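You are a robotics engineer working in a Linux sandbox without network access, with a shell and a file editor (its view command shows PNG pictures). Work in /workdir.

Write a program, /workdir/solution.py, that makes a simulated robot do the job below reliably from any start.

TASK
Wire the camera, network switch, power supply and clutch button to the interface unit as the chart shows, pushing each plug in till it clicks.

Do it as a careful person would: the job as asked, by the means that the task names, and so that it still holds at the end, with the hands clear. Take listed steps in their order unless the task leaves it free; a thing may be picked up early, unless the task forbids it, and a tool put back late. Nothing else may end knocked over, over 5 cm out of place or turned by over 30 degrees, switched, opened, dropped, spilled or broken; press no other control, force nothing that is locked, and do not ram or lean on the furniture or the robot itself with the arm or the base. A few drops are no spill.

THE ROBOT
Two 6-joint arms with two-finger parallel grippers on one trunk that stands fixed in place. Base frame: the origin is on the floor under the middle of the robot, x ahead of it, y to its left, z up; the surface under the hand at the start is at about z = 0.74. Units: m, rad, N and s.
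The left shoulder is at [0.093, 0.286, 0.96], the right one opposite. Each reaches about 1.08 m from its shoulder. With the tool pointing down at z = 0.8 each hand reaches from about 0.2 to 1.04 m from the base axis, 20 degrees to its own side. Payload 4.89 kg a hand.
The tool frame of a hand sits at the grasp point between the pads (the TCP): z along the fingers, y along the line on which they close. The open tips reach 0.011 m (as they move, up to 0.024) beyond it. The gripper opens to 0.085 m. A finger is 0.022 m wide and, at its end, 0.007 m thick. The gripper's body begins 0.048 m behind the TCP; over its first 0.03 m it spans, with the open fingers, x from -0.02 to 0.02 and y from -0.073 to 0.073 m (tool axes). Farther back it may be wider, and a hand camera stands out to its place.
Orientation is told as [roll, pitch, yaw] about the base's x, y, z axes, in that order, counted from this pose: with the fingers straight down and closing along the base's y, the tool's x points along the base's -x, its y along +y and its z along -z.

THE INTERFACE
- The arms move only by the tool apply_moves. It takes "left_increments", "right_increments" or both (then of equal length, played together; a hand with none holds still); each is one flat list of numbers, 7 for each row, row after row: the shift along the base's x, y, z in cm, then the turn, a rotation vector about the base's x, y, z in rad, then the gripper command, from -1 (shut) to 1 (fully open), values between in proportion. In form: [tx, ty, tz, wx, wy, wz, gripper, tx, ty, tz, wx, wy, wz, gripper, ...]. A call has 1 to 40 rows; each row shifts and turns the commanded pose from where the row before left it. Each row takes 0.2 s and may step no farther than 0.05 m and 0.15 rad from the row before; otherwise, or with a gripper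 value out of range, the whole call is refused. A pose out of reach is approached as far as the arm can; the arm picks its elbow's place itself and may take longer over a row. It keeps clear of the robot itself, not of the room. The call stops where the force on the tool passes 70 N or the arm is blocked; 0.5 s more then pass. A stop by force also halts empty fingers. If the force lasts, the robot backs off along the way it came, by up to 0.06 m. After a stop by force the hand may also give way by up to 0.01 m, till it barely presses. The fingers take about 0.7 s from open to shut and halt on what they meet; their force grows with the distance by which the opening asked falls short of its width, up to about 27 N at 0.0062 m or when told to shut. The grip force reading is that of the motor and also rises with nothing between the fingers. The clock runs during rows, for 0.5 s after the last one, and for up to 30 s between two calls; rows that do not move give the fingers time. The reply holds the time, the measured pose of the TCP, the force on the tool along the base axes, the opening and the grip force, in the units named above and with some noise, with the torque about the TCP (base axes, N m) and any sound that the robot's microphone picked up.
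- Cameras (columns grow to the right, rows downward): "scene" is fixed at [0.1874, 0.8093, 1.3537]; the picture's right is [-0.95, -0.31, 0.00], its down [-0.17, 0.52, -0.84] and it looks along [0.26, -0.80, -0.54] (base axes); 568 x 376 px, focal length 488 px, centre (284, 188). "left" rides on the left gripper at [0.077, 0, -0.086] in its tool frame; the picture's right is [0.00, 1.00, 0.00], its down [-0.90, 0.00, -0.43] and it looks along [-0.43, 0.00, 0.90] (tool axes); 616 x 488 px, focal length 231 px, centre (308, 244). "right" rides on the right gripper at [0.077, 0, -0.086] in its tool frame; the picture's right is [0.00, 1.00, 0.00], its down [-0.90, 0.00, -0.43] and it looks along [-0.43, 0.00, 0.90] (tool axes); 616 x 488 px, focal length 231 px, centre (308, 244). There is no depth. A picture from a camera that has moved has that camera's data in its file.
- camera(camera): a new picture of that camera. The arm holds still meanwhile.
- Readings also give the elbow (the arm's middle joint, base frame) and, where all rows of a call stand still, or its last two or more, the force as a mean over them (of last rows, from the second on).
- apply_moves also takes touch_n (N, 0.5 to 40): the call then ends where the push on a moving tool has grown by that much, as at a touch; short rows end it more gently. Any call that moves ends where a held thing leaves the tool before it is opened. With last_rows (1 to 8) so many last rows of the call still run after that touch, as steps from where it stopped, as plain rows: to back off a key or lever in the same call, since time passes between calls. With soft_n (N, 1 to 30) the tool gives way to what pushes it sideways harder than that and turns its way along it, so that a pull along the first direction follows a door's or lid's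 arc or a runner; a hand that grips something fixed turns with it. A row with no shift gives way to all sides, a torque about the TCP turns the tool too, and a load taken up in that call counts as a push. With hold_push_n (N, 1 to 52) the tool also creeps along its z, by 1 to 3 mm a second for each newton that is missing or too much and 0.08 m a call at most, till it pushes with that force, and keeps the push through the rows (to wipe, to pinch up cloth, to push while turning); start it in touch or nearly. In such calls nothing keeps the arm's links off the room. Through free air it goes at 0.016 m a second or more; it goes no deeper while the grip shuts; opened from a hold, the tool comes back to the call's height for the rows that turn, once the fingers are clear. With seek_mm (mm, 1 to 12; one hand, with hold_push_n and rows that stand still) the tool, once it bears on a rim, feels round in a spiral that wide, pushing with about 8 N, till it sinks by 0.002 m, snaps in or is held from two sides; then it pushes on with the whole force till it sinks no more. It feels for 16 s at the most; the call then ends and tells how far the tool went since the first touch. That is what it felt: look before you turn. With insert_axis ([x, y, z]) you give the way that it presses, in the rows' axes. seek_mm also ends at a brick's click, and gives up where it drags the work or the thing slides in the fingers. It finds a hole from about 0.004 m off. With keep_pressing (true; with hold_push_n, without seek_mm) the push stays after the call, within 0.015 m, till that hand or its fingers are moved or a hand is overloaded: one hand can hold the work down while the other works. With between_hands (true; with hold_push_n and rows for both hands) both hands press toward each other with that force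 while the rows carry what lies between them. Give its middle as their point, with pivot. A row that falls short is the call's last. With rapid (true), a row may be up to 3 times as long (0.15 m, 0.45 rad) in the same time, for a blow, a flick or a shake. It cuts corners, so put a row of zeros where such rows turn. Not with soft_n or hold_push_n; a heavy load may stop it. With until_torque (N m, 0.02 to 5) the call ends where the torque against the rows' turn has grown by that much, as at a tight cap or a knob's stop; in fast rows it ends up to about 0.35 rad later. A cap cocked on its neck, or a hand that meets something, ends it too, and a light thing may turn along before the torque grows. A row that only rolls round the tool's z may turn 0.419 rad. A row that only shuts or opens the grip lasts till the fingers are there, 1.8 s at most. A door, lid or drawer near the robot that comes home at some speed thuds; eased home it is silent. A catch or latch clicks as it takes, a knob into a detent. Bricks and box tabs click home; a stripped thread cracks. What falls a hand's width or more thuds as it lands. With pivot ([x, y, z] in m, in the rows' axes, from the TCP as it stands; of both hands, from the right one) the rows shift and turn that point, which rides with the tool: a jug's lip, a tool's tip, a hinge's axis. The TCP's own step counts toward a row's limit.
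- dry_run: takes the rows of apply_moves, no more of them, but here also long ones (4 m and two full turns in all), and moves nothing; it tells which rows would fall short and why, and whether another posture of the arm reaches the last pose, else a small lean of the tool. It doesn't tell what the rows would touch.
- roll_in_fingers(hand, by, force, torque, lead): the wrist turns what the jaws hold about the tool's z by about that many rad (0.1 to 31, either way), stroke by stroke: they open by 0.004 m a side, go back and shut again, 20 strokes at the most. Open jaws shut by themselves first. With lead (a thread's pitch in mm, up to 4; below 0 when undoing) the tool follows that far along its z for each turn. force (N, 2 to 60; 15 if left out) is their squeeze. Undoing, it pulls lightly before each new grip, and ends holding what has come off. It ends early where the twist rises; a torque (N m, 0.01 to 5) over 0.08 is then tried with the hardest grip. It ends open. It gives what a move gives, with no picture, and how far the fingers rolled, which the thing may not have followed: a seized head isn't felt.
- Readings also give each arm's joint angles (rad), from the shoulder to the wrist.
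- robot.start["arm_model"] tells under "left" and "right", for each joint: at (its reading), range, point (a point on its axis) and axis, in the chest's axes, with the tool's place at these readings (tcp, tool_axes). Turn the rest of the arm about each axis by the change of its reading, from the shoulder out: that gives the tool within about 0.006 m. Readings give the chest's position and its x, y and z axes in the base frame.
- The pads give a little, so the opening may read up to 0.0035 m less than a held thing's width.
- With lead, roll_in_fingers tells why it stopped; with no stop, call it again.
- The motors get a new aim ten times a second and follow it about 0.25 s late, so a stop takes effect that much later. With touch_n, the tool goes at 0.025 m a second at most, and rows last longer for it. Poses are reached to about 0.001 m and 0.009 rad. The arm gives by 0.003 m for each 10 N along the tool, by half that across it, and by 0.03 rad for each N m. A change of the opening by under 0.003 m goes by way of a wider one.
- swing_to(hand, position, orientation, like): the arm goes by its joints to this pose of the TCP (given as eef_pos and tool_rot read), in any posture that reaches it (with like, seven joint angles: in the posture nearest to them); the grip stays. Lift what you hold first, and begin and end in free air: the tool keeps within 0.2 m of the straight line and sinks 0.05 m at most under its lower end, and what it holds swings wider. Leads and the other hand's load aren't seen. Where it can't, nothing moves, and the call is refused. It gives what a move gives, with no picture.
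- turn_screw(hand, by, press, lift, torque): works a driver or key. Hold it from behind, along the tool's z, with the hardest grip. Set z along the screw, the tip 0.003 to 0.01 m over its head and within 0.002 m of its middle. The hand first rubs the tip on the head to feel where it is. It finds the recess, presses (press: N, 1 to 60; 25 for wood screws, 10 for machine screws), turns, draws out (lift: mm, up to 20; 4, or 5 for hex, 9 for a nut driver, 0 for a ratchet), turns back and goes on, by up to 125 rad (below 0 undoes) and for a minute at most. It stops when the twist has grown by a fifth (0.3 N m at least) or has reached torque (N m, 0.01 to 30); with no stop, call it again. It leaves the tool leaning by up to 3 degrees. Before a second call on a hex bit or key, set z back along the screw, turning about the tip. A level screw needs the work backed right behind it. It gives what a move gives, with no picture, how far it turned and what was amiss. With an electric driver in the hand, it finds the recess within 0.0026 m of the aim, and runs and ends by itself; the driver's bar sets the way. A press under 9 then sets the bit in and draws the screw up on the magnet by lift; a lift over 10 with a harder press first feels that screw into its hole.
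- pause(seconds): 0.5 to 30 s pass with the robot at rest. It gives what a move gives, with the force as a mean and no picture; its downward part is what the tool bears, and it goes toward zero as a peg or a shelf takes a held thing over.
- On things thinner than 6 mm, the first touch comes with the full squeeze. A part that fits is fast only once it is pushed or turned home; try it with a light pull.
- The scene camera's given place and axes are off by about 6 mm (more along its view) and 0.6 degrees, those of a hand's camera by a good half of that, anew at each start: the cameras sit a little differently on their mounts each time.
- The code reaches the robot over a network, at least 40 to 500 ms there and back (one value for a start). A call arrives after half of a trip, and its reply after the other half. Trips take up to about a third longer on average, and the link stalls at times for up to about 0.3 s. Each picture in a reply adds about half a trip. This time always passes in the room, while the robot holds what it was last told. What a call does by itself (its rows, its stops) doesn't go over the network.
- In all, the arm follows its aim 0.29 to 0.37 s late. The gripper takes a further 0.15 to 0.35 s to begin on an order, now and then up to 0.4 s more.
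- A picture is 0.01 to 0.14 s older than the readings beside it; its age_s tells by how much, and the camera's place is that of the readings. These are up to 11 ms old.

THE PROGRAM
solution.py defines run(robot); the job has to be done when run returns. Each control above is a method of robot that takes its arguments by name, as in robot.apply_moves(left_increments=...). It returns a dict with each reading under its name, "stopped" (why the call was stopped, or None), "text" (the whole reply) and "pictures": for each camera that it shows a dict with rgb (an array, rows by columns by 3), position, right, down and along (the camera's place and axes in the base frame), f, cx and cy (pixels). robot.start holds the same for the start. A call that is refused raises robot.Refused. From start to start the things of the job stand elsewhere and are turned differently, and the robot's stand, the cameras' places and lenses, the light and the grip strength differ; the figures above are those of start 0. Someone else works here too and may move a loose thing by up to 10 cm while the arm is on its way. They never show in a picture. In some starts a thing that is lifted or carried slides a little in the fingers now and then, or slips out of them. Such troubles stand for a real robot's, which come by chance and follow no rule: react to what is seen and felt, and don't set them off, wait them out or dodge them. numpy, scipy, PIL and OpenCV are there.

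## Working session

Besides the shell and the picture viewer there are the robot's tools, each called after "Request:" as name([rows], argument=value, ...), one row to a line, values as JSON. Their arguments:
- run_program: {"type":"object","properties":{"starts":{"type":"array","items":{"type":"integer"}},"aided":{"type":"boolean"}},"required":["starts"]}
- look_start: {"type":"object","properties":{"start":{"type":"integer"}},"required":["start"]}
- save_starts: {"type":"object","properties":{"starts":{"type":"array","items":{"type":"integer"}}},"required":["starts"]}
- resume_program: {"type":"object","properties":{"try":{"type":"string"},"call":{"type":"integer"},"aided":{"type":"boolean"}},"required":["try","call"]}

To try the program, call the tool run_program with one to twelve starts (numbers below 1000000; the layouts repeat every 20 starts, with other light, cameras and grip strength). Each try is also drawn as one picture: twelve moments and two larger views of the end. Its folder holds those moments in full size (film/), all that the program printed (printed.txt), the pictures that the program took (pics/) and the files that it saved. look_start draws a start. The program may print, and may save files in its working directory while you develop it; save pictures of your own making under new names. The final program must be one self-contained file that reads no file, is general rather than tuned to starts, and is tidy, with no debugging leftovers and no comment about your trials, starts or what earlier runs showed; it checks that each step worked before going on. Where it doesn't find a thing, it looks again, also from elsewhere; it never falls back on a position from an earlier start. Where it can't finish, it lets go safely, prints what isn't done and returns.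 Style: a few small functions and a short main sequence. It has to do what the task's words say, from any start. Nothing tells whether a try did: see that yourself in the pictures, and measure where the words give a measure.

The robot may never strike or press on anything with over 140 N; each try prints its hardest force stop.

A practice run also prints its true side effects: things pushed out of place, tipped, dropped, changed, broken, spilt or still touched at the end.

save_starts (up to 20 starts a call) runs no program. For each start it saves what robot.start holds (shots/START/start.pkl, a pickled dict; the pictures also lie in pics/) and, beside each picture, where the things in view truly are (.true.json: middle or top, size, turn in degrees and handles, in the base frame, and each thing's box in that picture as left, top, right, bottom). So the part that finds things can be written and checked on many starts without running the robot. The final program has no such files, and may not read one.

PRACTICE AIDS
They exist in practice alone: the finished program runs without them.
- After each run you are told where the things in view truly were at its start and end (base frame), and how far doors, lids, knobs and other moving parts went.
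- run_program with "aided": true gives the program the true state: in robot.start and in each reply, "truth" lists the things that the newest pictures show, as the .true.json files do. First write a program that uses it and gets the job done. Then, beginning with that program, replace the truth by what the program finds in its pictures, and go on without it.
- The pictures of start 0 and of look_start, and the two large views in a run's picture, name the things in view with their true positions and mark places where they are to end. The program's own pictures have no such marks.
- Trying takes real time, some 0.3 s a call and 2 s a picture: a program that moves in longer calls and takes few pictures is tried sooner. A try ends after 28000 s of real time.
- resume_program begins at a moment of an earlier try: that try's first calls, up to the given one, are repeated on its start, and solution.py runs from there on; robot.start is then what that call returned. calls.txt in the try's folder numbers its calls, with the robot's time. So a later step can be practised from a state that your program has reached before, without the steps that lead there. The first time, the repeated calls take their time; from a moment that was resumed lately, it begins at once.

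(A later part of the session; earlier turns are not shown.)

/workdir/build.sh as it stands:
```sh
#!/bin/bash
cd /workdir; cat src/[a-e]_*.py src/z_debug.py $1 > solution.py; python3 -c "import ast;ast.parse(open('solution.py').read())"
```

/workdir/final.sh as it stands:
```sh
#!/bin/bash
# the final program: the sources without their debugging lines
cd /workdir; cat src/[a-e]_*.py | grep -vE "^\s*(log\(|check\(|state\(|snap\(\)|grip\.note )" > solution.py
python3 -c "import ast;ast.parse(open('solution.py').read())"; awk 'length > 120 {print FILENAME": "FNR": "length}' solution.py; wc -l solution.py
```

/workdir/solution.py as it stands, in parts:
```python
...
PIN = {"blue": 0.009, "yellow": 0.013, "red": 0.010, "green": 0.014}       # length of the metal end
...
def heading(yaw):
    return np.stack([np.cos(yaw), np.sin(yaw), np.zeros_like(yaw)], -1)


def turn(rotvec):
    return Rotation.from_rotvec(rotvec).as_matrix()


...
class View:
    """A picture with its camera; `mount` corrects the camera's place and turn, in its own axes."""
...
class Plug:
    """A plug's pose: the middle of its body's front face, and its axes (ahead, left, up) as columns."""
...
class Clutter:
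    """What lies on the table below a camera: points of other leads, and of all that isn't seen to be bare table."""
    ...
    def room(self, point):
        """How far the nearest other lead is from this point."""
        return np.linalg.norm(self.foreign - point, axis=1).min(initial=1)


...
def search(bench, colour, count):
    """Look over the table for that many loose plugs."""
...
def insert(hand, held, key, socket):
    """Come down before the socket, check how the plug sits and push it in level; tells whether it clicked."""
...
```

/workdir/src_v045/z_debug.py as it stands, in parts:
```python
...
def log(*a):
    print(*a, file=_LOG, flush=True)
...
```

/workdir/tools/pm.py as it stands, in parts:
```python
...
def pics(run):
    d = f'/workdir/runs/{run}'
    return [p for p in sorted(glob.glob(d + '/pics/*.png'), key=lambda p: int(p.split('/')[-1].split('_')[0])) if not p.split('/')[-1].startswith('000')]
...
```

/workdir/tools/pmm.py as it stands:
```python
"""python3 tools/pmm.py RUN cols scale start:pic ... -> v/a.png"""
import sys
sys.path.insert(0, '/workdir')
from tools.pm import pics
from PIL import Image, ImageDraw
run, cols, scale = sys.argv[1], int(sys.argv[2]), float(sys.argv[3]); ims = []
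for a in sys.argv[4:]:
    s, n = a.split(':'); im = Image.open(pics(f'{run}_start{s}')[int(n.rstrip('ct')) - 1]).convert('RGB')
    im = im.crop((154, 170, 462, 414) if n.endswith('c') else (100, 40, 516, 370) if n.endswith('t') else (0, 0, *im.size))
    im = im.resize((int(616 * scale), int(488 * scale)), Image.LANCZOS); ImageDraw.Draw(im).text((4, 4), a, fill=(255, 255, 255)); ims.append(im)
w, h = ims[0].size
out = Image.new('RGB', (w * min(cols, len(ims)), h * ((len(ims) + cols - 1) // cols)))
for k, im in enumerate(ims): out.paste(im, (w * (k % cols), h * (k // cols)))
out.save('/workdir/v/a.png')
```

Request:
run_program(starts=[312,313,314,315,316,317,318,319,321,322,326,331], aided=false)

```text
start 312: the program ran to its end; ended at 1013 s after 526 calls; force stops 0; side effects: none; picture: runs/045_start312/film.png
truly, at the start (base frame, m): blue lead middle [0.435, -0.139, 0.743]; blue plug middle [0.382, 0.016, 0.747], turned 28.0 degrees; blue plug middle [0.338, -0.008, 0.747], turned 28.0 degrees; yellow lead middle [0.529, -0.2, 0.75]; yellow plug middle [0.506, -0.064, 0.747], turned 31.0 degrees; yellow plug middle [0.463, -0.09, 0.747], turned 31.0 degrees; red lead middle [0.414, 0.329, 0.743]; red plug middle [0.463, 0.205, 0.747], turned -169.0 degrees; red plug middle [0.414, 0.196, 0.747], turned -169.0 degrees; green lead middle [0.484, 0.212, 0.743]; green plug middle [0.512, 0.045, 0.747], turned 168.0 degrees; green plug middle [0.463, 0.055, 0.747], turned 168.0 degrees; light switch rocker middle [0.985, 0.3, 1.123], turned to 7.0 degrees (shut -7.0, open 7.0); wiring chart middle [0.82, -0.091, 0.873], turned -89.0 degrees
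truly, at the end (base frame, m): blue lead middle [0.408, 0.223, 0.755]; blue plug middle [0.55, 0.076, 0.78], turned -90.0 degrees; blue plug middle [0.549, 0.374, 0.78], turned -88.0 degrees; yellow lead middle [0.509, 0.203, 0.761]; yellow plug middle [0.552, 0.128, 0.78], turned -90.0 degrees; yellow plug middle [0.552, 0.25, 0.78], turned -90.0 degrees; red lead middle [0.422, -0.081, 0.76]; red plug middle [0.55, -0.028, 0.78], turned -90.0 degrees; red plug middle [0.55, -0.15, 0.78], turned -90.0 degrees; green lead middle [0.406, -0.122, 0.761]; green plug middle [0.552, -0.275, 0.78], turned 90.0 degrees; green plug middle [0.552, 0.024, 0.78], turned 90.0 degrees; new pinion middle [0.4, -0.6, 0.751], turned -90.0 degrees; toothed slide middle [0.375, -0.701, 0.76], turned -90.0 degrees; thumb nut middle [0.53, -0.59, 0.747], turned -90.0 degrees; thumb nut middle [0.53, -0.53, 0.747], turned -90.0 degrees
truly, parts that move: light switch rocker turns from -7 (shut) to 7 (open) degrees: 7 at the start, 7 to 7 on the way, 7 at the end

start 313: the program ran to its end; ended at 587 s after 315 calls; force stops 0; side effects: none; picture: runs/045_start313/film.png
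truly, at the start (base frame, m): blue lead middle [0.382, -0.087, 0.743]; blue plug middle [0.407, 0.074, 0.747], turned 0.0 degrees; blue plug middle [0.357, 0.074, 0.747], turned 0.0 degrees; yellow lead middle [0.545, -0.183, 0.743]; yellow plug middle [0.569, -0.05, 0.747], turned 0.0 degrees; yellow plug middle [0.519, -0.05, 0.747], turned 0.0 degrees; red lead middle [0.439, 0.385, 0.743]; red plug middle [0.447, 0.251, 0.747], turned 173.0 degrees; red plug middle [0.397, 0.257, 0.747], turned 173.0 degrees; green lead middle [0.553, 0.423, 0.743]; green plug middle [0.552, 0.253, 0.747], turned 154.0 degrees; green plug middle [0.507, 0.276, 0.747], turned 154.0 degrees; wiring chart middle [0.873, -0.046, 0.873], turned -100.0 degrees; gear cover middle [0.68, -0.49, 0.76], turned -90.0 degrees; thumb nut middle [0.58, -0.48, 0.747], turned -90.0 degrees
truly, at the end (base frame, m): blue lead middle [0.457, 0.278, 0.756]; blue plug middle [0.599, 0.126, 0.78], turned -92.0 degrees; blue plug middle [0.599, 0.425, 0.78], turned -89.0 degrees; yellow lead middle [0.473, 0.231, 0.757]; yellow plug middle [0.601, 0.178, 0.78], turned -90.0 degrees; yellow plug middle [0.602, 0.3, 0.78], turned -90.0 degrees; red lead middle [0.473, -0.034, 0.758]; red plug middle [0.6, 0.022, 0.78], turned -90.0 degrees; red plug middle [0.6, -0.1, 0.78], turned -90.0 degrees; green lead middle [0.458, -0.088, 0.757]; green plug middle [0.602, 0.074, 0.78], turned -90.0 degrees; green plug middle [0.602, -0.225, 0.78], turned -91.0 degrees; toothed slide middle [0.425, -0.651, 0.76], turned -90.0 degrees; new pinion middle [0.45, -0.55, 0.751], turned -90.0 degrees; thumb nut middle [0.58, -0.54, 0.747], turned -90.0 degrees; toothed slide middle [0.435, -0.769, 0.76], turned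 90.0 degrees

start 314: the program ran to its end; ended at 688 s after 349 calls; force stops 0; side effects: none; picture: runs/045_start314/film.png
truly, at the start (base frame, m): blue lead middle [0.406, -0.269, 0.742]; blue plug middle [0.472, -0.12, 0.747], turned -15.0 degrees; blue plug middle [0.424, -0.107, 0.747], turned -15.0 degrees; yellow lead middle [0.593, -0.291, 0.743]; yellow plug middle [0.603, -0.156, 0.747], turned 7.0 degrees; yellow plug middle [0.553, -0.161, 0.747], turned 7.0 degrees; red lead middle [0.503, 0.283, 0.743]; red plug middle [0.508, 0.15, 0.747], turned 172.0 degrees; red plug middle [0.459, 0.157, 0.747], turned 172.0 degrees; green lead middle [0.597, 0.232, 0.743]; green plug middle [0.608, 0.063, 0.747], turned 156.0 degrees; green plug middle [0.562, 0.084, 0.747], turned 156.0 degrees; wiring chart middle [0.947, 0.005, 0.873], turned -89.0 degrees; thumb nut middle [0.63, -0.58, 0.747], turned -90.0 degrees; gear cover middle [0.73, -0.59, 0.76], turned -90.0 degrees
truly, at the end (base frame, m): blue lead middle [0.508, 0.173, 0.756]; blue plug middle [0.649, 0.026, 0.78], turned -90.0 degrees; blue plug middle [0.65, 0.325, 0.78], turned -90.0 degrees; yellow lead middle [0.523, 0.13, 0.757]; yellow plug middle [0.651, 0.078, 0.78], turned -90.0 degrees; yellow plug middle [0.651, 0.2, 0.78], turned -90.0 degrees; red lead middle [0.522, -0.136, 0.759]; red plug middle [0.65, -0.078, 0.781], turned -90.0 degrees; red plug middle [0.65, -0.2, 0.78], turned -90.0 degrees; green lead middle [0.507, -0.182, 0.757]; green plug middle [0.652, -0.026, 0.78], turned -90.0 degrees; green plug middle [0.652, -0.325, 0.78], turned -90.0 degrees; new pinion middle [0.5, -0.65, 0.751], turned -90.0 degrees; toothed slide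 middle [0.475, -0.751, 0.76], turned -90.0 degrees; thumb nut middle [0.63, -0.58, 0.747], turned -90.0 degrees; thumb nut middle [0.63, -0.64, 0.747], turned -90.0 degrees

start 315: the program ran to its end; ended at 690 s after 363 calls; force stops 0; side effects: none; picture: runs/045_start315/film.png
truly, at the start (base frame, m): blue lead middle [0.499, -0.113, 0.743]; blue plug middle [0.467, 0.051, 0.747], turned 39.0 degrees; blue plug middle [0.428, 0.02, 0.747], turned 39.0 degrees; yellow lead middle [0.62, -0.165, 0.743]; yellow plug middle [0.599, -0.028, 0.747], turned 28.0 degrees; yellow plug middle [0.555, -0.052, 0.747], turned 28.0 degrees; red lead middle [0.416, 0.282, 0.743]; red plug middle [0.486, 0.168, 0.747], turned -159.0 degrees; red plug middle [0.439, 0.15, 0.747], turned -159.0 degrees; green lead middle [0.54, 0.35, 0.743]; green plug middle [0.608, 0.198, 0.747], turned -165.0 degrees; green plug middle [0.56, 0.185, 0.747], turned -165.0 degrees; wiring chart middle [0.937, 0.11, 0.873], turned -95.0 degrees
truly, at the end (base frame, m): blue lead middle [0.509, 0.287, 0.755]; blue plug middle [0.649, 0.126, 0.78], turned -90.0 degrees; blue plug middle [0.65, 0.425, 0.78], turned -90.0 degrees; yellow lead middle [0.526, 0.245, 0.759]; yellow plug middle [0.651, 0.178, 0.78], turned -91.0 degrees; yellow plug middle [0.651, 0.3, 0.78], turned -90.0 degrees; red lead middle [0.523, -0.026, 0.763]; red plug middle [0.649, 0.022, 0.781], turned -91.0 degrees; red plug middle [0.65, -0.1, 0.78], turned -90.0 degrees; green lead middle [0.507, -0.073, 0.755]; green plug middle [0.652, 0.074, 0.78], turned -90.0 degrees; green plug middle [0.652, -0.225, 0.78], turned -90.0 degrees; toothed slide middle [0.475, -0.651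, 0.76], turned -90.0 degrees; new pinion middle [0.5, -0.55, 0.751], turned -90.0 degrees; toothed slide middle [0.485, -0.769, 0.76], turned 90.0 degrees; thumb nut middle [0.63, -0.54, 0.747], turned -90.0 degrees

start 316: the program ran to its end; ended at 779 s after 405 calls; force stops 0; side effects: none; picture: runs/045_start316/film.png
truly, at the start (base frame, m): blue lead middle [0.276, -0.297, 0.743]; blue plug middle [0.298, -0.135, 0.747], turned 1.0 degrees; blue plug middle [0.248, -0.136, 0.747], turned 1.0 degrees; yellow lead middle [0.417, -0.242, 0.743]; yellow plug middle [0.407, -0.106, 0.747], turned 19.0 degrees; yellow plug middle [0.36, -0.122, 0.747], turned 19.0 degrees; red lead middle [0.239, 0.113, 0.743]; red plug middle [0.255, -0.02, 0.747], turned 176.0 degrees; red plug middle [0.205, -0.016, 0.747], turned 176.0 degrees; green lead middle [0.381, 0.181, 0.743]; green plug middle [0.397, 0.012, 0.747], turned 161.0 degrees; green plug middle [0.349, 0.028, 0.747], turned 161.0 degrees; wiring chart middle [0.741, -0.102, 0.873], turned -86.0 degrees; gear cover middle [0.53, -0.64, 0.76], turned -90.0 degrees
truly, at the end (base frame, m): blue lead middle [0.308, 0.119, 0.754]; blue plug middle [0.449, -0.024, 0.78], turned -90.0 degrees; blue plug middle [0.449, 0.275, 0.78], turned -89.0 degrees; yellow lead middle [0.322, 0.094, 0.758]; yellow plug middle [0.451, 0.028, 0.78], turned -91.0 degrees; yellow plug middle [0.451, 0.15, 0.78], turned -89.0 degrees; red lead middle [0.335, -0.232, 0.771]; red plug middle [0.449, -0.251, 0.78], turned 91.0 degrees; red plug middle [0.45, -0.128, 0.78], turned 91.0 degrees; green lead middle [0.308, -0.222, 0.754]; green plug middle [0.452, -0.076, 0.78], turned -90.0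 degrees; green plug middle [0.452, -0.375, 0.78], turned -90.0 degrees; thumb nut middle [0.43, -0.63, 0.747], turned -90.0 degrees; gear cover middle [0.53, -0.64, 0.76], turned -90.0 degrees; thumb nut middle [0.43, -0.69, 0.747], turned -90.0 degrees; new pinion middle [0.3, -0.7, 0.751], turned -90.0 degrees

start 317: the program ran to its end; ended at 727 s after 344 calls; force stops 0; side effects: none; picture: runs/045_start317/film.png
truly, at the start (base frame, m): blue lead middle [0.44, -0.143, 0.743]; blue plug middle [0.431, 0.02, 0.747], turned 13.0 degrees; blue plug middle [0.382, 0.01, 0.747], turned 14.0 degrees; yellow lead middle [0.518, -0.18, 0.743]; yellow plug middle [0.544, -0.043, 0.747], turned -3.0 degrees; yellow plug middle [0.498, -0.052, 0.747], turned 1.0 degrees; red lead middle [0.354, 0.209, 0.742]; red plug middle [0.413, 0.089, 0.747], turned -164.0 degrees; red plug middle [0.365, 0.076, 0.747], turned -164.0 degrees; green lead middle [0.509, 0.231, 0.743]; green plug middle [0.561, 0.074, 0.747], turned -170.0 degrees; green plug middle [0.511, 0.065, 0.747], turned -170.0 degrees; wiring chart middle [0.879, 0.033, 0.873], turned -93.0 degrees; thumb nut middle [0.58, -0.53, 0.747], turned -90.0 degrees; gear cover middle [0.68, -0.54, 0.76], turned -90.0 degrees
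truly, at the end (base frame, m): blue lead middle [0.458, 0.224, 0.756]; blue plug middle [0.6, 0.076, 0.78], turned -90.0 degrees; blue plug middle [0.599, 0.375, 0.78], turned -90.0 degrees; yellow lead middle [0.474, 0.183, 0.756]; yellow plug middle [0.601, 0.128, 0.78], turned -90.0 degrees; yellow plug middle [0.601, 0.25, 0.78], turned -90.0 degrees; red lead middle [0.474, -0.09, 0.759]; red plug middle [0.6, -0.028, 0.78], turned -90.0 degrees; red plug middle [0.6, -0.15, 0.78], turned -90.0 degrees; green lead middle [0.458, -0.115, 0.755]; green plug middle [0.602, 0.024, 0.78], turned -90.0 degrees; green plug middle [0.602, -0.275, 0.78], turned -90.0 degrees; new pinion middle [0.45, -0.6, 0.751], turned -90.0 degrees; toothed slide middle [0.425, -0.701, 0.76], turned -90.0 degrees; thumb nut middle [0.58, -0.59, 0.747], turned -90.0 degrees; thumb nut middle [0.58, -0.53, 0.747], turned -90.0 degrees

start 318: the program ran to its end; ended at 662 s after 364 calls; force stops 0; side effects: none; picture: runs/045_start318/film.png
truly, at the start (base frame, m): blue lead middle [0.395, -0.224, 0.743]; blue plug middle [0.379, -0.062, 0.747], turned 14.0 degrees; blue plug middle [0.331, -0.074, 0.747], turned 15.0 degrees; yellow lead middle [0.43, -0.325, 0.744]; yellow plug middle [0.515, -0.216, 0.747], turned -27.0 degrees; yellow plug middle [0.459, -0.194, 0.747], turned -27.0 degrees; red lead middle [0.393, 0.184, 0.743]; red plug middle [0.376, 0.052, 0.747], turned 164.0 degrees; red plug middle [0.328, 0.066, 0.747], turned 161.0 degrees; green lead middle [0.466, 0.167, 0.743]; green plug middle [0.47, 0.002, 0.747], turned 178.0 degrees; green plug middle [0.42, 0.007, 0.747], turned 174.0 degrees; wiring chart middle [0.825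, -0.062, 0.873], turned -96.0 degrees; light switch rocker middle [0.985, 0.25, 1.123], turned to 7.0 degrees (shut -7.0, open 7.0)
truly, at the end (base frame, m): blue lead middle [0.408, 0.175, 0.756]; blue plug middle [0.549, 0.026, 0.78], turned -90.0 degrees; blue plug middle [0.549, 0.324, 0.78], turned -89.0 degrees; yellow lead middle [0.423, 0.138, 0.758]; yellow plug middle [0.552, 0.078, 0.78], turned -90.0 degrees; yellow plug middle [0.552, 0.2, 0.78], turned -90.0 degrees; red lead middle [0.434, -0.135, 0.759]; red plug middle [0.55, -0.078, 0.78], turned -90.0 degrees; red plug middle [0.55, -0.2, 0.78], turned -90.0 degrees; green lead middle [0.407, -0.172, 0.755]; green plug middle [0.552, -0.026, 0.78], turned -90.0 degrees; green plug middle [0.552, -0.325, 0.78], turned -90.0 degrees; new pinion middle [0.4, -0.65, 0.751], turned -90.0 degrees; thumb nut middle [0.53, -0.58, 0.747], turned -90.0 degrees; thumb nut middle [0.53, -0.64, 0.747], turned -90.0 degrees; toothed slide middle [0.375, -0.751, 0.76], turned -90.0 degrees
truly, parts that move: light switch rocker turns from -7 (shut) to 7 (open) degrees: 7 at the start, 7 to 7 on the way, 7 at the end

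start 319: the program ran to its end; ended at 724 s after 324 calls; force stops 0; side effects: none; picture: runs/045_start319/film.png
truly, at the start (base frame, m): blue lead middle [0.412, -0.215, 0.743]; blue plug middle [0.419, -0.051, 0.747], turned 6.0 degrees; blue plug middle [0.369, -0.057, 0.747], turned 6.0 degrees; yellow lead middle [0.52, -0.251, 0.743]; yellow plug middle [0.534, -0.116, 0.747], turned 5.0 degrees; yellow plug middle [0.484, -0.121, 0.747], turned 5.0 degrees; red lead middle [0.376, 0.195, 0.743]; red plug middle [0.447, 0.082, 0.747], turned -158.0 degrees; red plug middle [0.401, 0.063, 0.747], turned -158.0 degrees; green lead middle [0.545, 0.299, 0.743]; green plug middle [0.57, 0.135, 0.747], turned 180.0 degrees; green plug middle [0.519, 0.135, 0.747], turned 180.0 degrees; wiring chart middle [0.867, -0.141, 0.873], turned -95.0 degrees; thumb nut middle [0.58, -0.63, 0.747], turned -90.0 degrees; gear cover middle [0.68, -0.64, 0.76], turned -90.0 degrees
truly, at the end (base frame, m): blue lead middle [0.458, 0.127, 0.756]; blue plug middle [0.599, -0.024, 0.78], turned -91.0 degrees; blue plug middle [0.6, 0.275, 0.78], turned -90.0 degrees; yellow lead middle [0.474, 0.094, 0.756]; yellow plug middle [0.602, 0.028, 0.78], turned -90.0 degrees; yellow plug middle [0.602, 0.15, 0.78], turned -90.0 degrees; red lead middle [0.473, -0.179, 0.759]; red plug middle [0.6, -0.128, 0.78], turned -90.0 degrees; red plug middle [0.6, -0.25, 0.78], turned -90.0 degrees; green lead middle [0.458, -0.226, 0.757]; green plug middle [0.602, -0.076, 0.78], turned -90.0 degrees; green plug middle [0.602, -0.375, 0.78], turned -90.0 degrees; new pinion middle [0.45, -0.7, 0.751], turned -90.0 degrees; thumb nut middle [0.58, -0.63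, 0.747], turned -90.0 degrees; toothed slide middle [0.425, -0.801, 0.76], turned -90.0 degrees; thumb nut middle [0.58, -0.69, 0.747], turned -90.0 degrees

start 321: the program ran to its end; ended at 635 s after 344 calls; force stops 0; side effects: none; picture: runs/045_start321/film.png
truly, at the start (base frame, m): blue lead middle [0.33, -0.316, 0.743]; blue plug middle [0.321, -0.153, 0.747], turned 12.0 degrees; blue plug middle [0.272, -0.163, 0.747], turned 12.0 degrees; yellow lead middle [0.453, -0.258, 0.743]; yellow plug middle [0.463, -0.123, 0.747], turned 6.0 degrees; yellow plug middle [0.413, -0.128, 0.747], turned 6.0 degrees; red lead middle [0.257, 0.122, 0.743]; red plug middle [0.316, 0.003, 0.747], turned -164.0 degrees; red plug middle [0.268, -0.011, 0.747], turned -164.0 degrees; green lead middle [0.322, 0.149, 0.743]; green plug middle [0.412, 0.01, 0.747], turned -156.0 degrees; green plug middle [0.366, -0.011, 0.747], turned -156.0 degrees; wiring chart middle [0.783, -0.171, 0.873], turned -92.0 degrees
truly, at the end (base frame, m): blue lead middle [0.359, 0.174, 0.753]; blue plug middle [0.499, 0.026, 0.779], turned -90.0 degrees; blue plug middle [0.5, 0.325, 0.78], turned -90.0 degrees; yellow lead middle [0.388, 0.135, 0.76]; yellow plug middle [0.501, 0.078, 0.78], turned -90.0 degrees; yellow plug middle [0.502, 0.2, 0.78], turned -90.0 degrees; red lead middle [0.374, -0.128, 0.758]; red plug middle [0.5, -0.078, 0.78], turned -90.0 degrees; red plug middle [0.5, -0.2, 0.78], turned -90.0 degrees; green lead middle [0.358, -0.175, 0.757]; green plug middle [0.502, -0.026, 0.78], turned -90.0 degrees; green plug middle [0.502, -0.325, 0.78], turned -90.0 degrees; thumb nut middle [0.48, -0.58, 0.747], turned -90.0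 degrees; thumb nut middle [0.48, -0.64, 0.747], turned -90.0 degrees; new pinion middle [0.35, -0.65, 0.751], turned -90.0 degrees; gear cover middle [0.58, -0.59, 0.76], turned -90.0 degrees

start 322: the program ran to its end; ended at 588 s after 321 calls; force stops 0; side effects: none; picture: runs/045_start322/film.png
truly, at the start (base frame, m): blue lead middle [0.484, -0.334, 0.743]; blue plug middle [0.427, -0.18, 0.747], turned 28.0 degrees; blue plug middle [0.384, -0.206, 0.747], turned 30.0 degrees; yellow lead middle [0.473, -0.318, 0.745]; yellow plug middle [0.572, -0.225, 0.747], turned -33.0 degrees; yellow plug middle [0.531, -0.195, 0.747], turned -37.0 degrees; red lead middle [0.425, 0.108, 0.743]; red plug middle [0.423, -0.025, 0.747], turned 169.0 degrees; red plug middle [0.374, -0.015, 0.747], turned 168.0 degrees; green lead middle [0.568, 0.072, 0.743]; green plug middle [0.55, -0.097, 0.747], turned 146.0 degrees; green plug middle [0.509, -0.068, 0.747], turned 146.0 degrees; thumb nut middle [0.58, -0.68, 0.747], turned -90.0 degrees; gear cover middle [0.68, -0.69, 0.76], turned -90.0 degrees; light switch rocker middle [1.035, 0.15, 1.123], turned to 7.0 degrees (shut -7.0, open 7.0); wiring chart middle [0.878, -0.285, 0.873], turned -95.0 degrees
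truly, at the end (base frame, m): blue lead middle [0.458, 0.076, 0.754]; blue plug middle [0.599, -0.074, 0.78], turned -92.0 degrees; blue plug middle [0.6, 0.225, 0.78], turned -90.0 degrees; yellow lead middle [0.472, 0.033, 0.76]; yellow plug middle [0.601, -0.022, 0.78], turned -90.0 degrees; yellow plug middle [0.601, 0.1, 0.78], turned -90.0 degrees; red lead middle [0.472, -0.234, 0.758]; red plug middle [0.6, -0.178, 0.78], turned -90.0 degrees; red plug middle [0.6, -0.3, 0.78], turned -90.0 degrees; green lead middle [0.461, -0.294, 0.758]; green plug middle [0.602, -0.126, 0.78], turned -90.0 degrees; green plug middle [0.602, -0.425, 0.78], turned -90.0 degrees; new pinion middle [0.45, -0.75, 0.751], turned -90.0 degrees; thumb nut middle [0.58, -0.68, 0.747], turned -90.0 degrees; thumb nut middle [0.58, -0.74, 0.747], turned -90.0 degrees; toothed slide middle [0.425, -0.851, 0.76], turned -90.0 degrees
truly, parts that move: light switch rocker turns from -7 (shut) to 7 (open) degrees: 7 at the start, 7 to 7 on the way, 7 at the end

start 326: the program ran to its end; ended at 884 s after 396 calls; force stops 0; side effects: none; picture: runs/045_start326/film.png
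truly, at the start (base frame, m): blue lead middle [0.284, -0.303, 0.743]; blue plug middle [0.346, -0.151, 0.747], turned -13.0 degrees; blue plug middle [0.297, -0.14, 0.747], turned -13.0 degrees; yellow lead middle [0.389, -0.251, 0.743]; yellow plug middle [0.467, -0.14, 0.747], turned -24.0 degrees; yellow plug middle [0.421, -0.12, 0.747], turned -24.0 degrees; red lead middle [0.238, 0.079, 0.738]; red plug middle [0.326, -0.021, 0.747], turned -148.0 degrees; red plug middle [0.283, -0.047, 0.747], turned -148.0 degrees; green lead middle [0.367, 0.134, 0.743]; green plug middle [0.458, -0.006, 0.747], turned -156.0 degrees; green plug middle [0.412, -0.026, 0.747], turned -156.0 degrees; thumb nut middle [0.48, -0.68, 0.747], turned -90.0 degrees; gear cover middle [0.58, -0.69, 0.76], turned -90.0 degrees; thumb nut middle [0.48, -0.74, 0.747], turned -90.0 degrees; wiring chart middle [0.78, -0.158, 0.873], turned -90.0 degrees
truly, at the end (base frame, m): blue lead middle [0.361, 0.08, 0.762]; blue plug middle [0.499, 0.224, 0.78], turned 91.0 degrees; blue plug middle [0.499, -0.074, 0.78], turned 88.0 degrees; yellow lead middle [0.373, 0.028, 0.758]; yellow plug middle [0.501, -0.022, 0.78], turned -90.0 degrees; yellow plug middle [0.501, 0.1, 0.78], turned -90.0 degrees; red lead middle [0.372, -0.236, 0.759]; red plug middle [0.5, -0.178, 0.78], turned -90.0 degrees; red plug middle [0.499, -0.3, 0.781], turned -92.0 degrees; green lead middle [0.357, -0.27, 0.758]; green plug middle [0.502, -0.126, 0.78], turned -91.0 degrees; green plug middle [0.502, -0.425, 0.78], turned -90.0 degrees; thumb nut middle [0.48, -0.68, 0.747], turned -90.0 degrees; thumb nut middle [0.48, -0.74, 0.747], turned -90.0 degrees; gear cover middle [0.58, -0.69, 0.76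], turned -90.0 degrees; new pinion middle [0.35, -0.75, 0.751], turned -90.0 degrees

start 331: the program ran to its end; ended at 797 s after 400 calls; force stops 0; side effects: none; picture: runs/045_start331/film.png
truly, at the start (base frame, m): blue lead middle [0.527, -0.259, 0.744]; blue plug middle [0.482, -0.101, 0.747], turned 17.0 degrees; blue plug middle [0.44, -0.123, 0.747], turned 26.0 degrees; yellow lead middle [0.544, -0.219, 0.743]; yellow plug middle [0.611, -0.104, 0.747], turned -13.0 degrees; yellow plug middle [0.565, -0.083, 0.747], turned -19.0 degrees; red lead middle [0.424, 0.147, 0.743]; red plug middle [0.483, 0.027, 0.747], turned -165.0 degrees; red plug middle [0.435, 0.014, 0.747], turned -165.0 degrees; green lead middle [0.563, 0.166, 0.743]; green plug middle [0.609, 0.007, 0.747], turned -173.0 degrees; green plug middle [0.559, 0.001, 0.747], turned -173.0 degrees; gear cover middle [0.73, -0.59, 0.76], turned -90.0 degrees; thumb nut middle [0.63, -0.58, 0.747], turned -90.0 degrees; thumb nut middle [0.63, -0.64, 0.747], turned -90.0 degrees; wiring chart middle [0.961, -0.133, 0.873], turned -90.0 degrees
truly, at the end (base frame, m): blue lead middle [0.508, 0.172, 0.753]; blue plug middle [0.649, 0.026, 0.78], turned -91.0 degrees; blue plug middle [0.649, 0.325, 0.779], turned -90.0 degrees; yellow lead middle [0.523, 0.129, 0.759]; yellow plug middle [0.652, 0.078, 0.78], turned -90.0 degrees; yellow plug middle [0.652, 0.2, 0.78], turned -90.0 degrees; red lead middle [0.618, -0.23, 0.778]; red plug middle [0.649, -0.081, 0.78], turned -82.0 degrees; red plug middle [0.65, -0.2, 0.78], turned -89.0 degrees; green lead middle [0.507, -0.17, 0.756]; green plug middle [0.652, -0.026, 0.78], turned -90.0 degrees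; green plug middle [0.652, -0.325, 0.78], turned -91.0 degrees; new pinion middle [0.5, -0.65, 0.751], turned -90.0 degrees; toothed slide middle [0.475, -0.751, 0.76], turned -90.0 degrees; thumb nut middle [0.63, -0.58, 0.747], turned -90.0 degrees; thumb nut middle [0.63, -0.64, 0.747], turned -90.0 degrees
truly, parts that move: light switch rocker turns from -7 (shut) to 7 (open) degrees: 7 at the start, 7 to 7 on the way, 7 at the end
```

View /workdir/runs/045_start331/film.png

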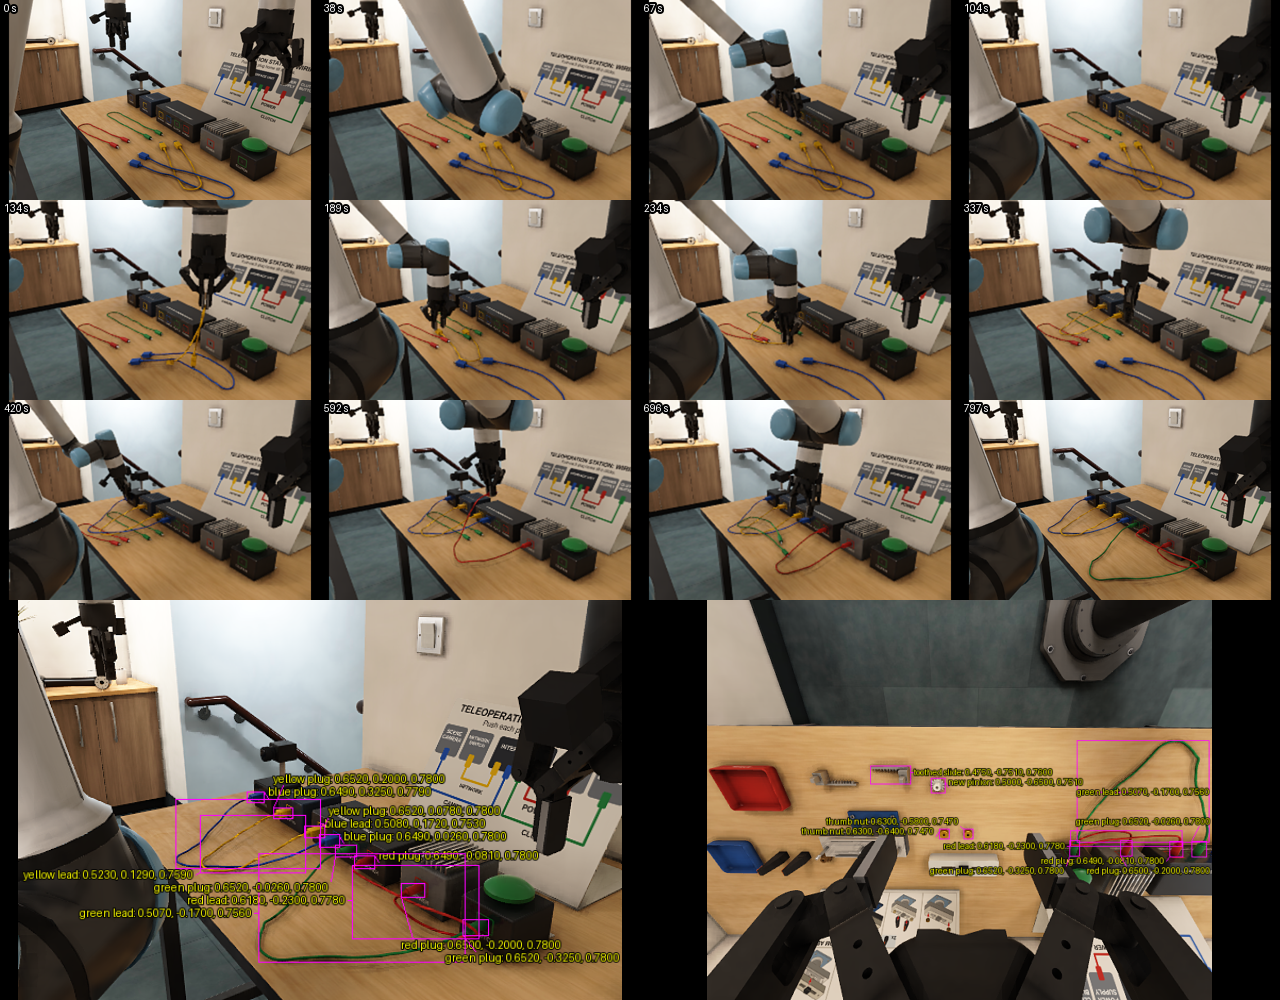

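```bash
cd /workdir; for d in runs/045_start*; do echo -n "${d##*start}: [$(head -3 $d/printed.txt)] "; done; echo; ls runs/045_start331/pics/*.png | wc -l; python3 tools/pmm.py 045 3 0.8 331:-2 331:-1 312:-1 312:0 316:-2 316:-1
```

```text
312: [] 313: [] 314: [] 315: [] 316: [] 317: [] 318: [] 319: [] 321: [] 322: [] 326: [] 331: [] 
77
```

View /workdir/v/a.png

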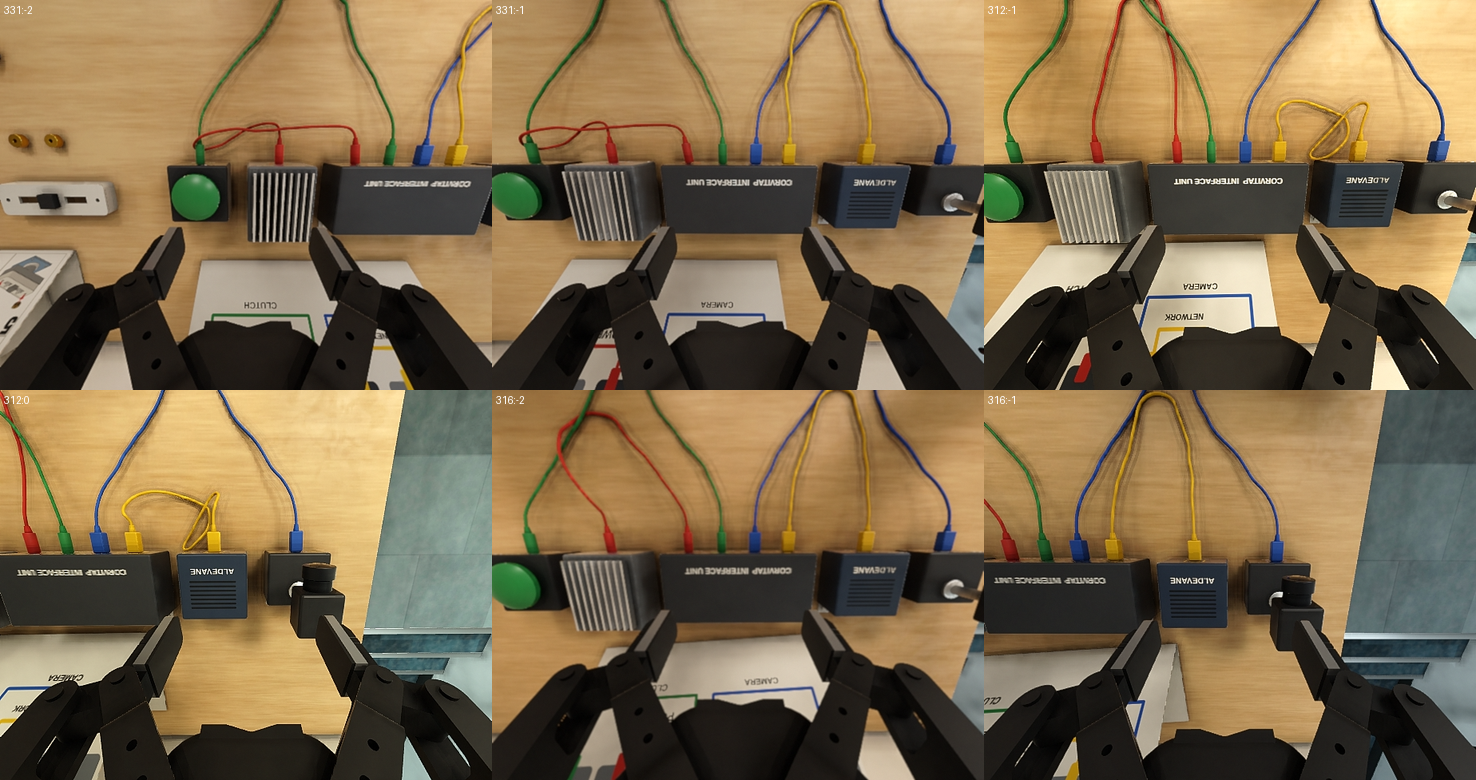

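```bash
cd /workdir && python3 tools/pmm.py 045 3 0.8 331:-11 331:-10 331:-9 331:-8 331:-7 331:-6 331:-5 331:-4 331:-3; tail -62 runs/045_start331/calls.txt | tr '\n' ';'
```

```text
339 678.4 s apply_moves;340 679.7 s apply_moves;341 682.2 s apply_moves;342 682.5 s camera;343 685.8 s apply_moves;344 686.0 s camera;345 687.5 s apply_moves;346 691.7 s apply_moves;347 695.8 s apply_moves;348 696.1 s camera;349 696.7 s dry_run;350 701.4 s apply_moves;351 703.4 s apply_moves;352 703.6 s camera;353 705.2 s apply_moves;354 706.3 s apply_moves;355 709.0 s apply_moves;356 710.7 s apply_moves;357 712.4 s apply_moves;358 716.5 s apply_moves;359 718.0 s apply_moves;360 718.3 s camera;361 719.8 s apply_moves;362 721.8 s apply_moves;363 727.5 s apply_moves;364 729.6 s apply_moves;365 731.8 s apply_moves;366 733.5 s apply_moves;367 734.8 s apply_moves;368 738.0 s apply_moves;369 738.2 s camera;370 741.6 s apply_moves;371 741.9 s camera;372 742.5 s dry_run;373 745.3 s apply_moves;374 747.2 s apply_moves;375 747.4 s camera;376 748.9 s apply_moves;377 750.1 s apply_moves;378 751.2 s apply_moves;379 753.9 s apply_moves;380 755.8 s apply_moves;381 757.5 s apply_moves;382 760.6 s apply_moves;383 763.1 s apply_moves;384 763.4 s camera;385 765.0 s apply_moves;386 766.1 s apply_moves;387 768.2 s apply_moves;388 771.1 s apply_moves;389 773.2 s apply_moves;390 775.4 s apply_moves;391 777.0 s apply_moves;392 778.4 s apply_moves;393 781.1 s apply_moves;394 781.4 s camera;395 784.3 s apply_moves;396 784.6 s camera;397 789.2 s apply_moves;398 792.9 s apply_moves;399 793.2 s camera;400 796.8 s apply_moves;
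```

View /workdir/v/a.png

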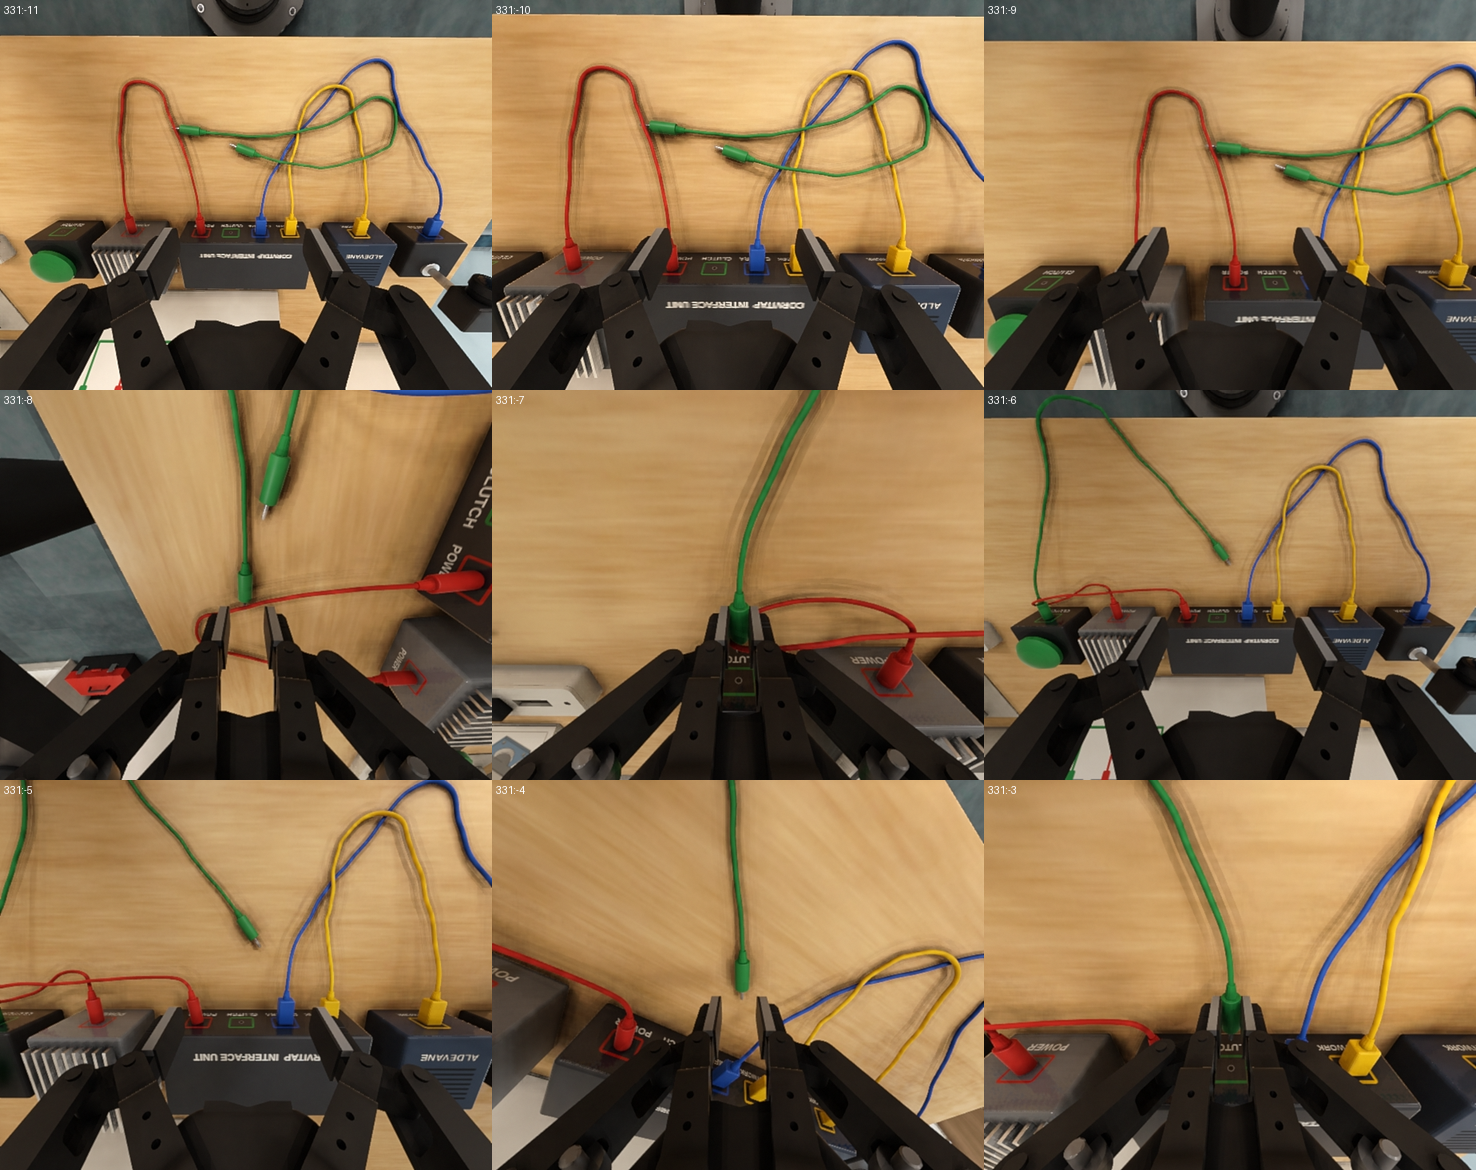

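```bash
cd /workdir && ./build.sh && cp solution.py /tmp/soldbg.py && ./final.sh && cat > tools/overtip.py <<'E'
import sys, re, glob, json, os, ast
sys.path.insert(0, '/workdir')
import numpy as np
from PIL import Image
import solution_v045 as S
from tools.pm import pics
from multiprocessing import Pool
def load(p, mount):
    pic = json.load(open(p[:-3] + 'json')); pic['rgb'] = np.array(Image.open(p).convert('RGB'))
    return S.View(pic, np.array(mount))
def one(d):
    P = pics(os.path.basename(d)); out = []
    if not P: return out
    for l in open(d + '/log.txt'):
        m = re.search(r'PIC(\d+) (\w+)', l)
        if m: n, side = int(m.group(1)), m.group(2)
        if l.startswith('STATE'): st = ast.literal_eval(l.split(' ', 2)[2].replace('set()', '[]'))
        m = re.match(r'  \?above (\w+) at \[([^\]]*)\] yaw (-?\d+)', l)
        if m: above = m.group(1), np.array(m.group(2).split(), float), np.radians(float(m.group(3))), n, side
        if l.startswith('===== (') and 'BLOCKED' not in l:
            c, mid, yaw, k, sd = above
            ah = S.heading(np.array(yaw)); front = mid - ah * (S.PIN[c] - 0.04) / 2
            plug = S.Plug(c, front, S.turn(yaw * S.Z))
            out.append((S.Clutter(load(P[k - 1], st['mounts'][sd]), c).room((plug.tip + plug.front) / 2), os.path.basename(d), k, c))
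    return out
if __name__ == '__main__':
    with Pool(4) as p: r = sorted(sum(p.map(one, sorted(glob.glob('/workdir/runs/03[4-8]_start*'))), []))
    print(len(r)); [print(round(x[0], 4), *x[1:]) for x in r if x[0] < 0.02]
E
python3 tools/overtip.py
```

```text
1098 solution.py
377
0.0021 034_start42 60 green
0.0024 037_start231 68 green
0.0038 037_start231 77 green
0.0045 036_start204 54 green
0.005 037_start214 61 green
0.0059 038_start214 58 green
0.0064 038_start214 37 blue
0.0066 036_start202 30 yellow
0.0067 035_start2 29 yellow
0.0073 037_start222 30 yellow
0.0074 034_start22 60 green
0.0081 037_start214 25 yellow
0.0084 034_start122 60 green
0.0085 038_start214 25 yellow
0.0095 037_start218 25 yellow
0.0096 036_start206 42 blue
0.0097 037_start219 61 green
0.0103 035_start13 60 green
0.0106 037_start222 26 yellow
0.0117 037_start213 66 green
0.012 036_start206 74 green
0.0133 037_start213 45 blue
0.0136 035_start18 37 blue
0.0145 035_start16 53 green
0.0152 034_start122 32 yellow
0.0157 038_start245 61 green
0.0158 034_start42 32 yellow
0.0159 035_start2 73 green
0.0163 036_start202 26 yellow
0.0165 034_start22 32 yellow
0.0175 035_start2 25 yellow
0.0189 037_start226 25 yellow
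0.0199 036_start202 58 green
```

```bash
cd /workdir && python3 - <<'E'
import sys; sys.path.insert(0,'/workdir')
from tools.pm import pics
from PIL import Image, ImageDraw
cases=[('034_start42',60),('037_start231',68),('037_start231',77),('036_start204',54),('037_start214',61),('038_start214',58),('038_start214',37),('036_start202',30)]
out=Image.new('RGB',(4*380,4*250))
for k,(r,n) in enumerate(cases):
    P=pics(r)
    for j,(off,box) in enumerate(((0,(170,70,446,252)),(2,(100,130,516,404)))):
        im=Image.open(P[n-1+off]).convert('RGB').crop(box).resize((380,250),Image.LANCZOS); ImageDraw.Draw(im).text((4,4),f'{r} {n+off}',fill=(255,255,255))
        out.paste(im,(380*(2*(k%2)+j),250*(k//2)))
out.save('v/a.png')
E
```

```text
(no output)
```

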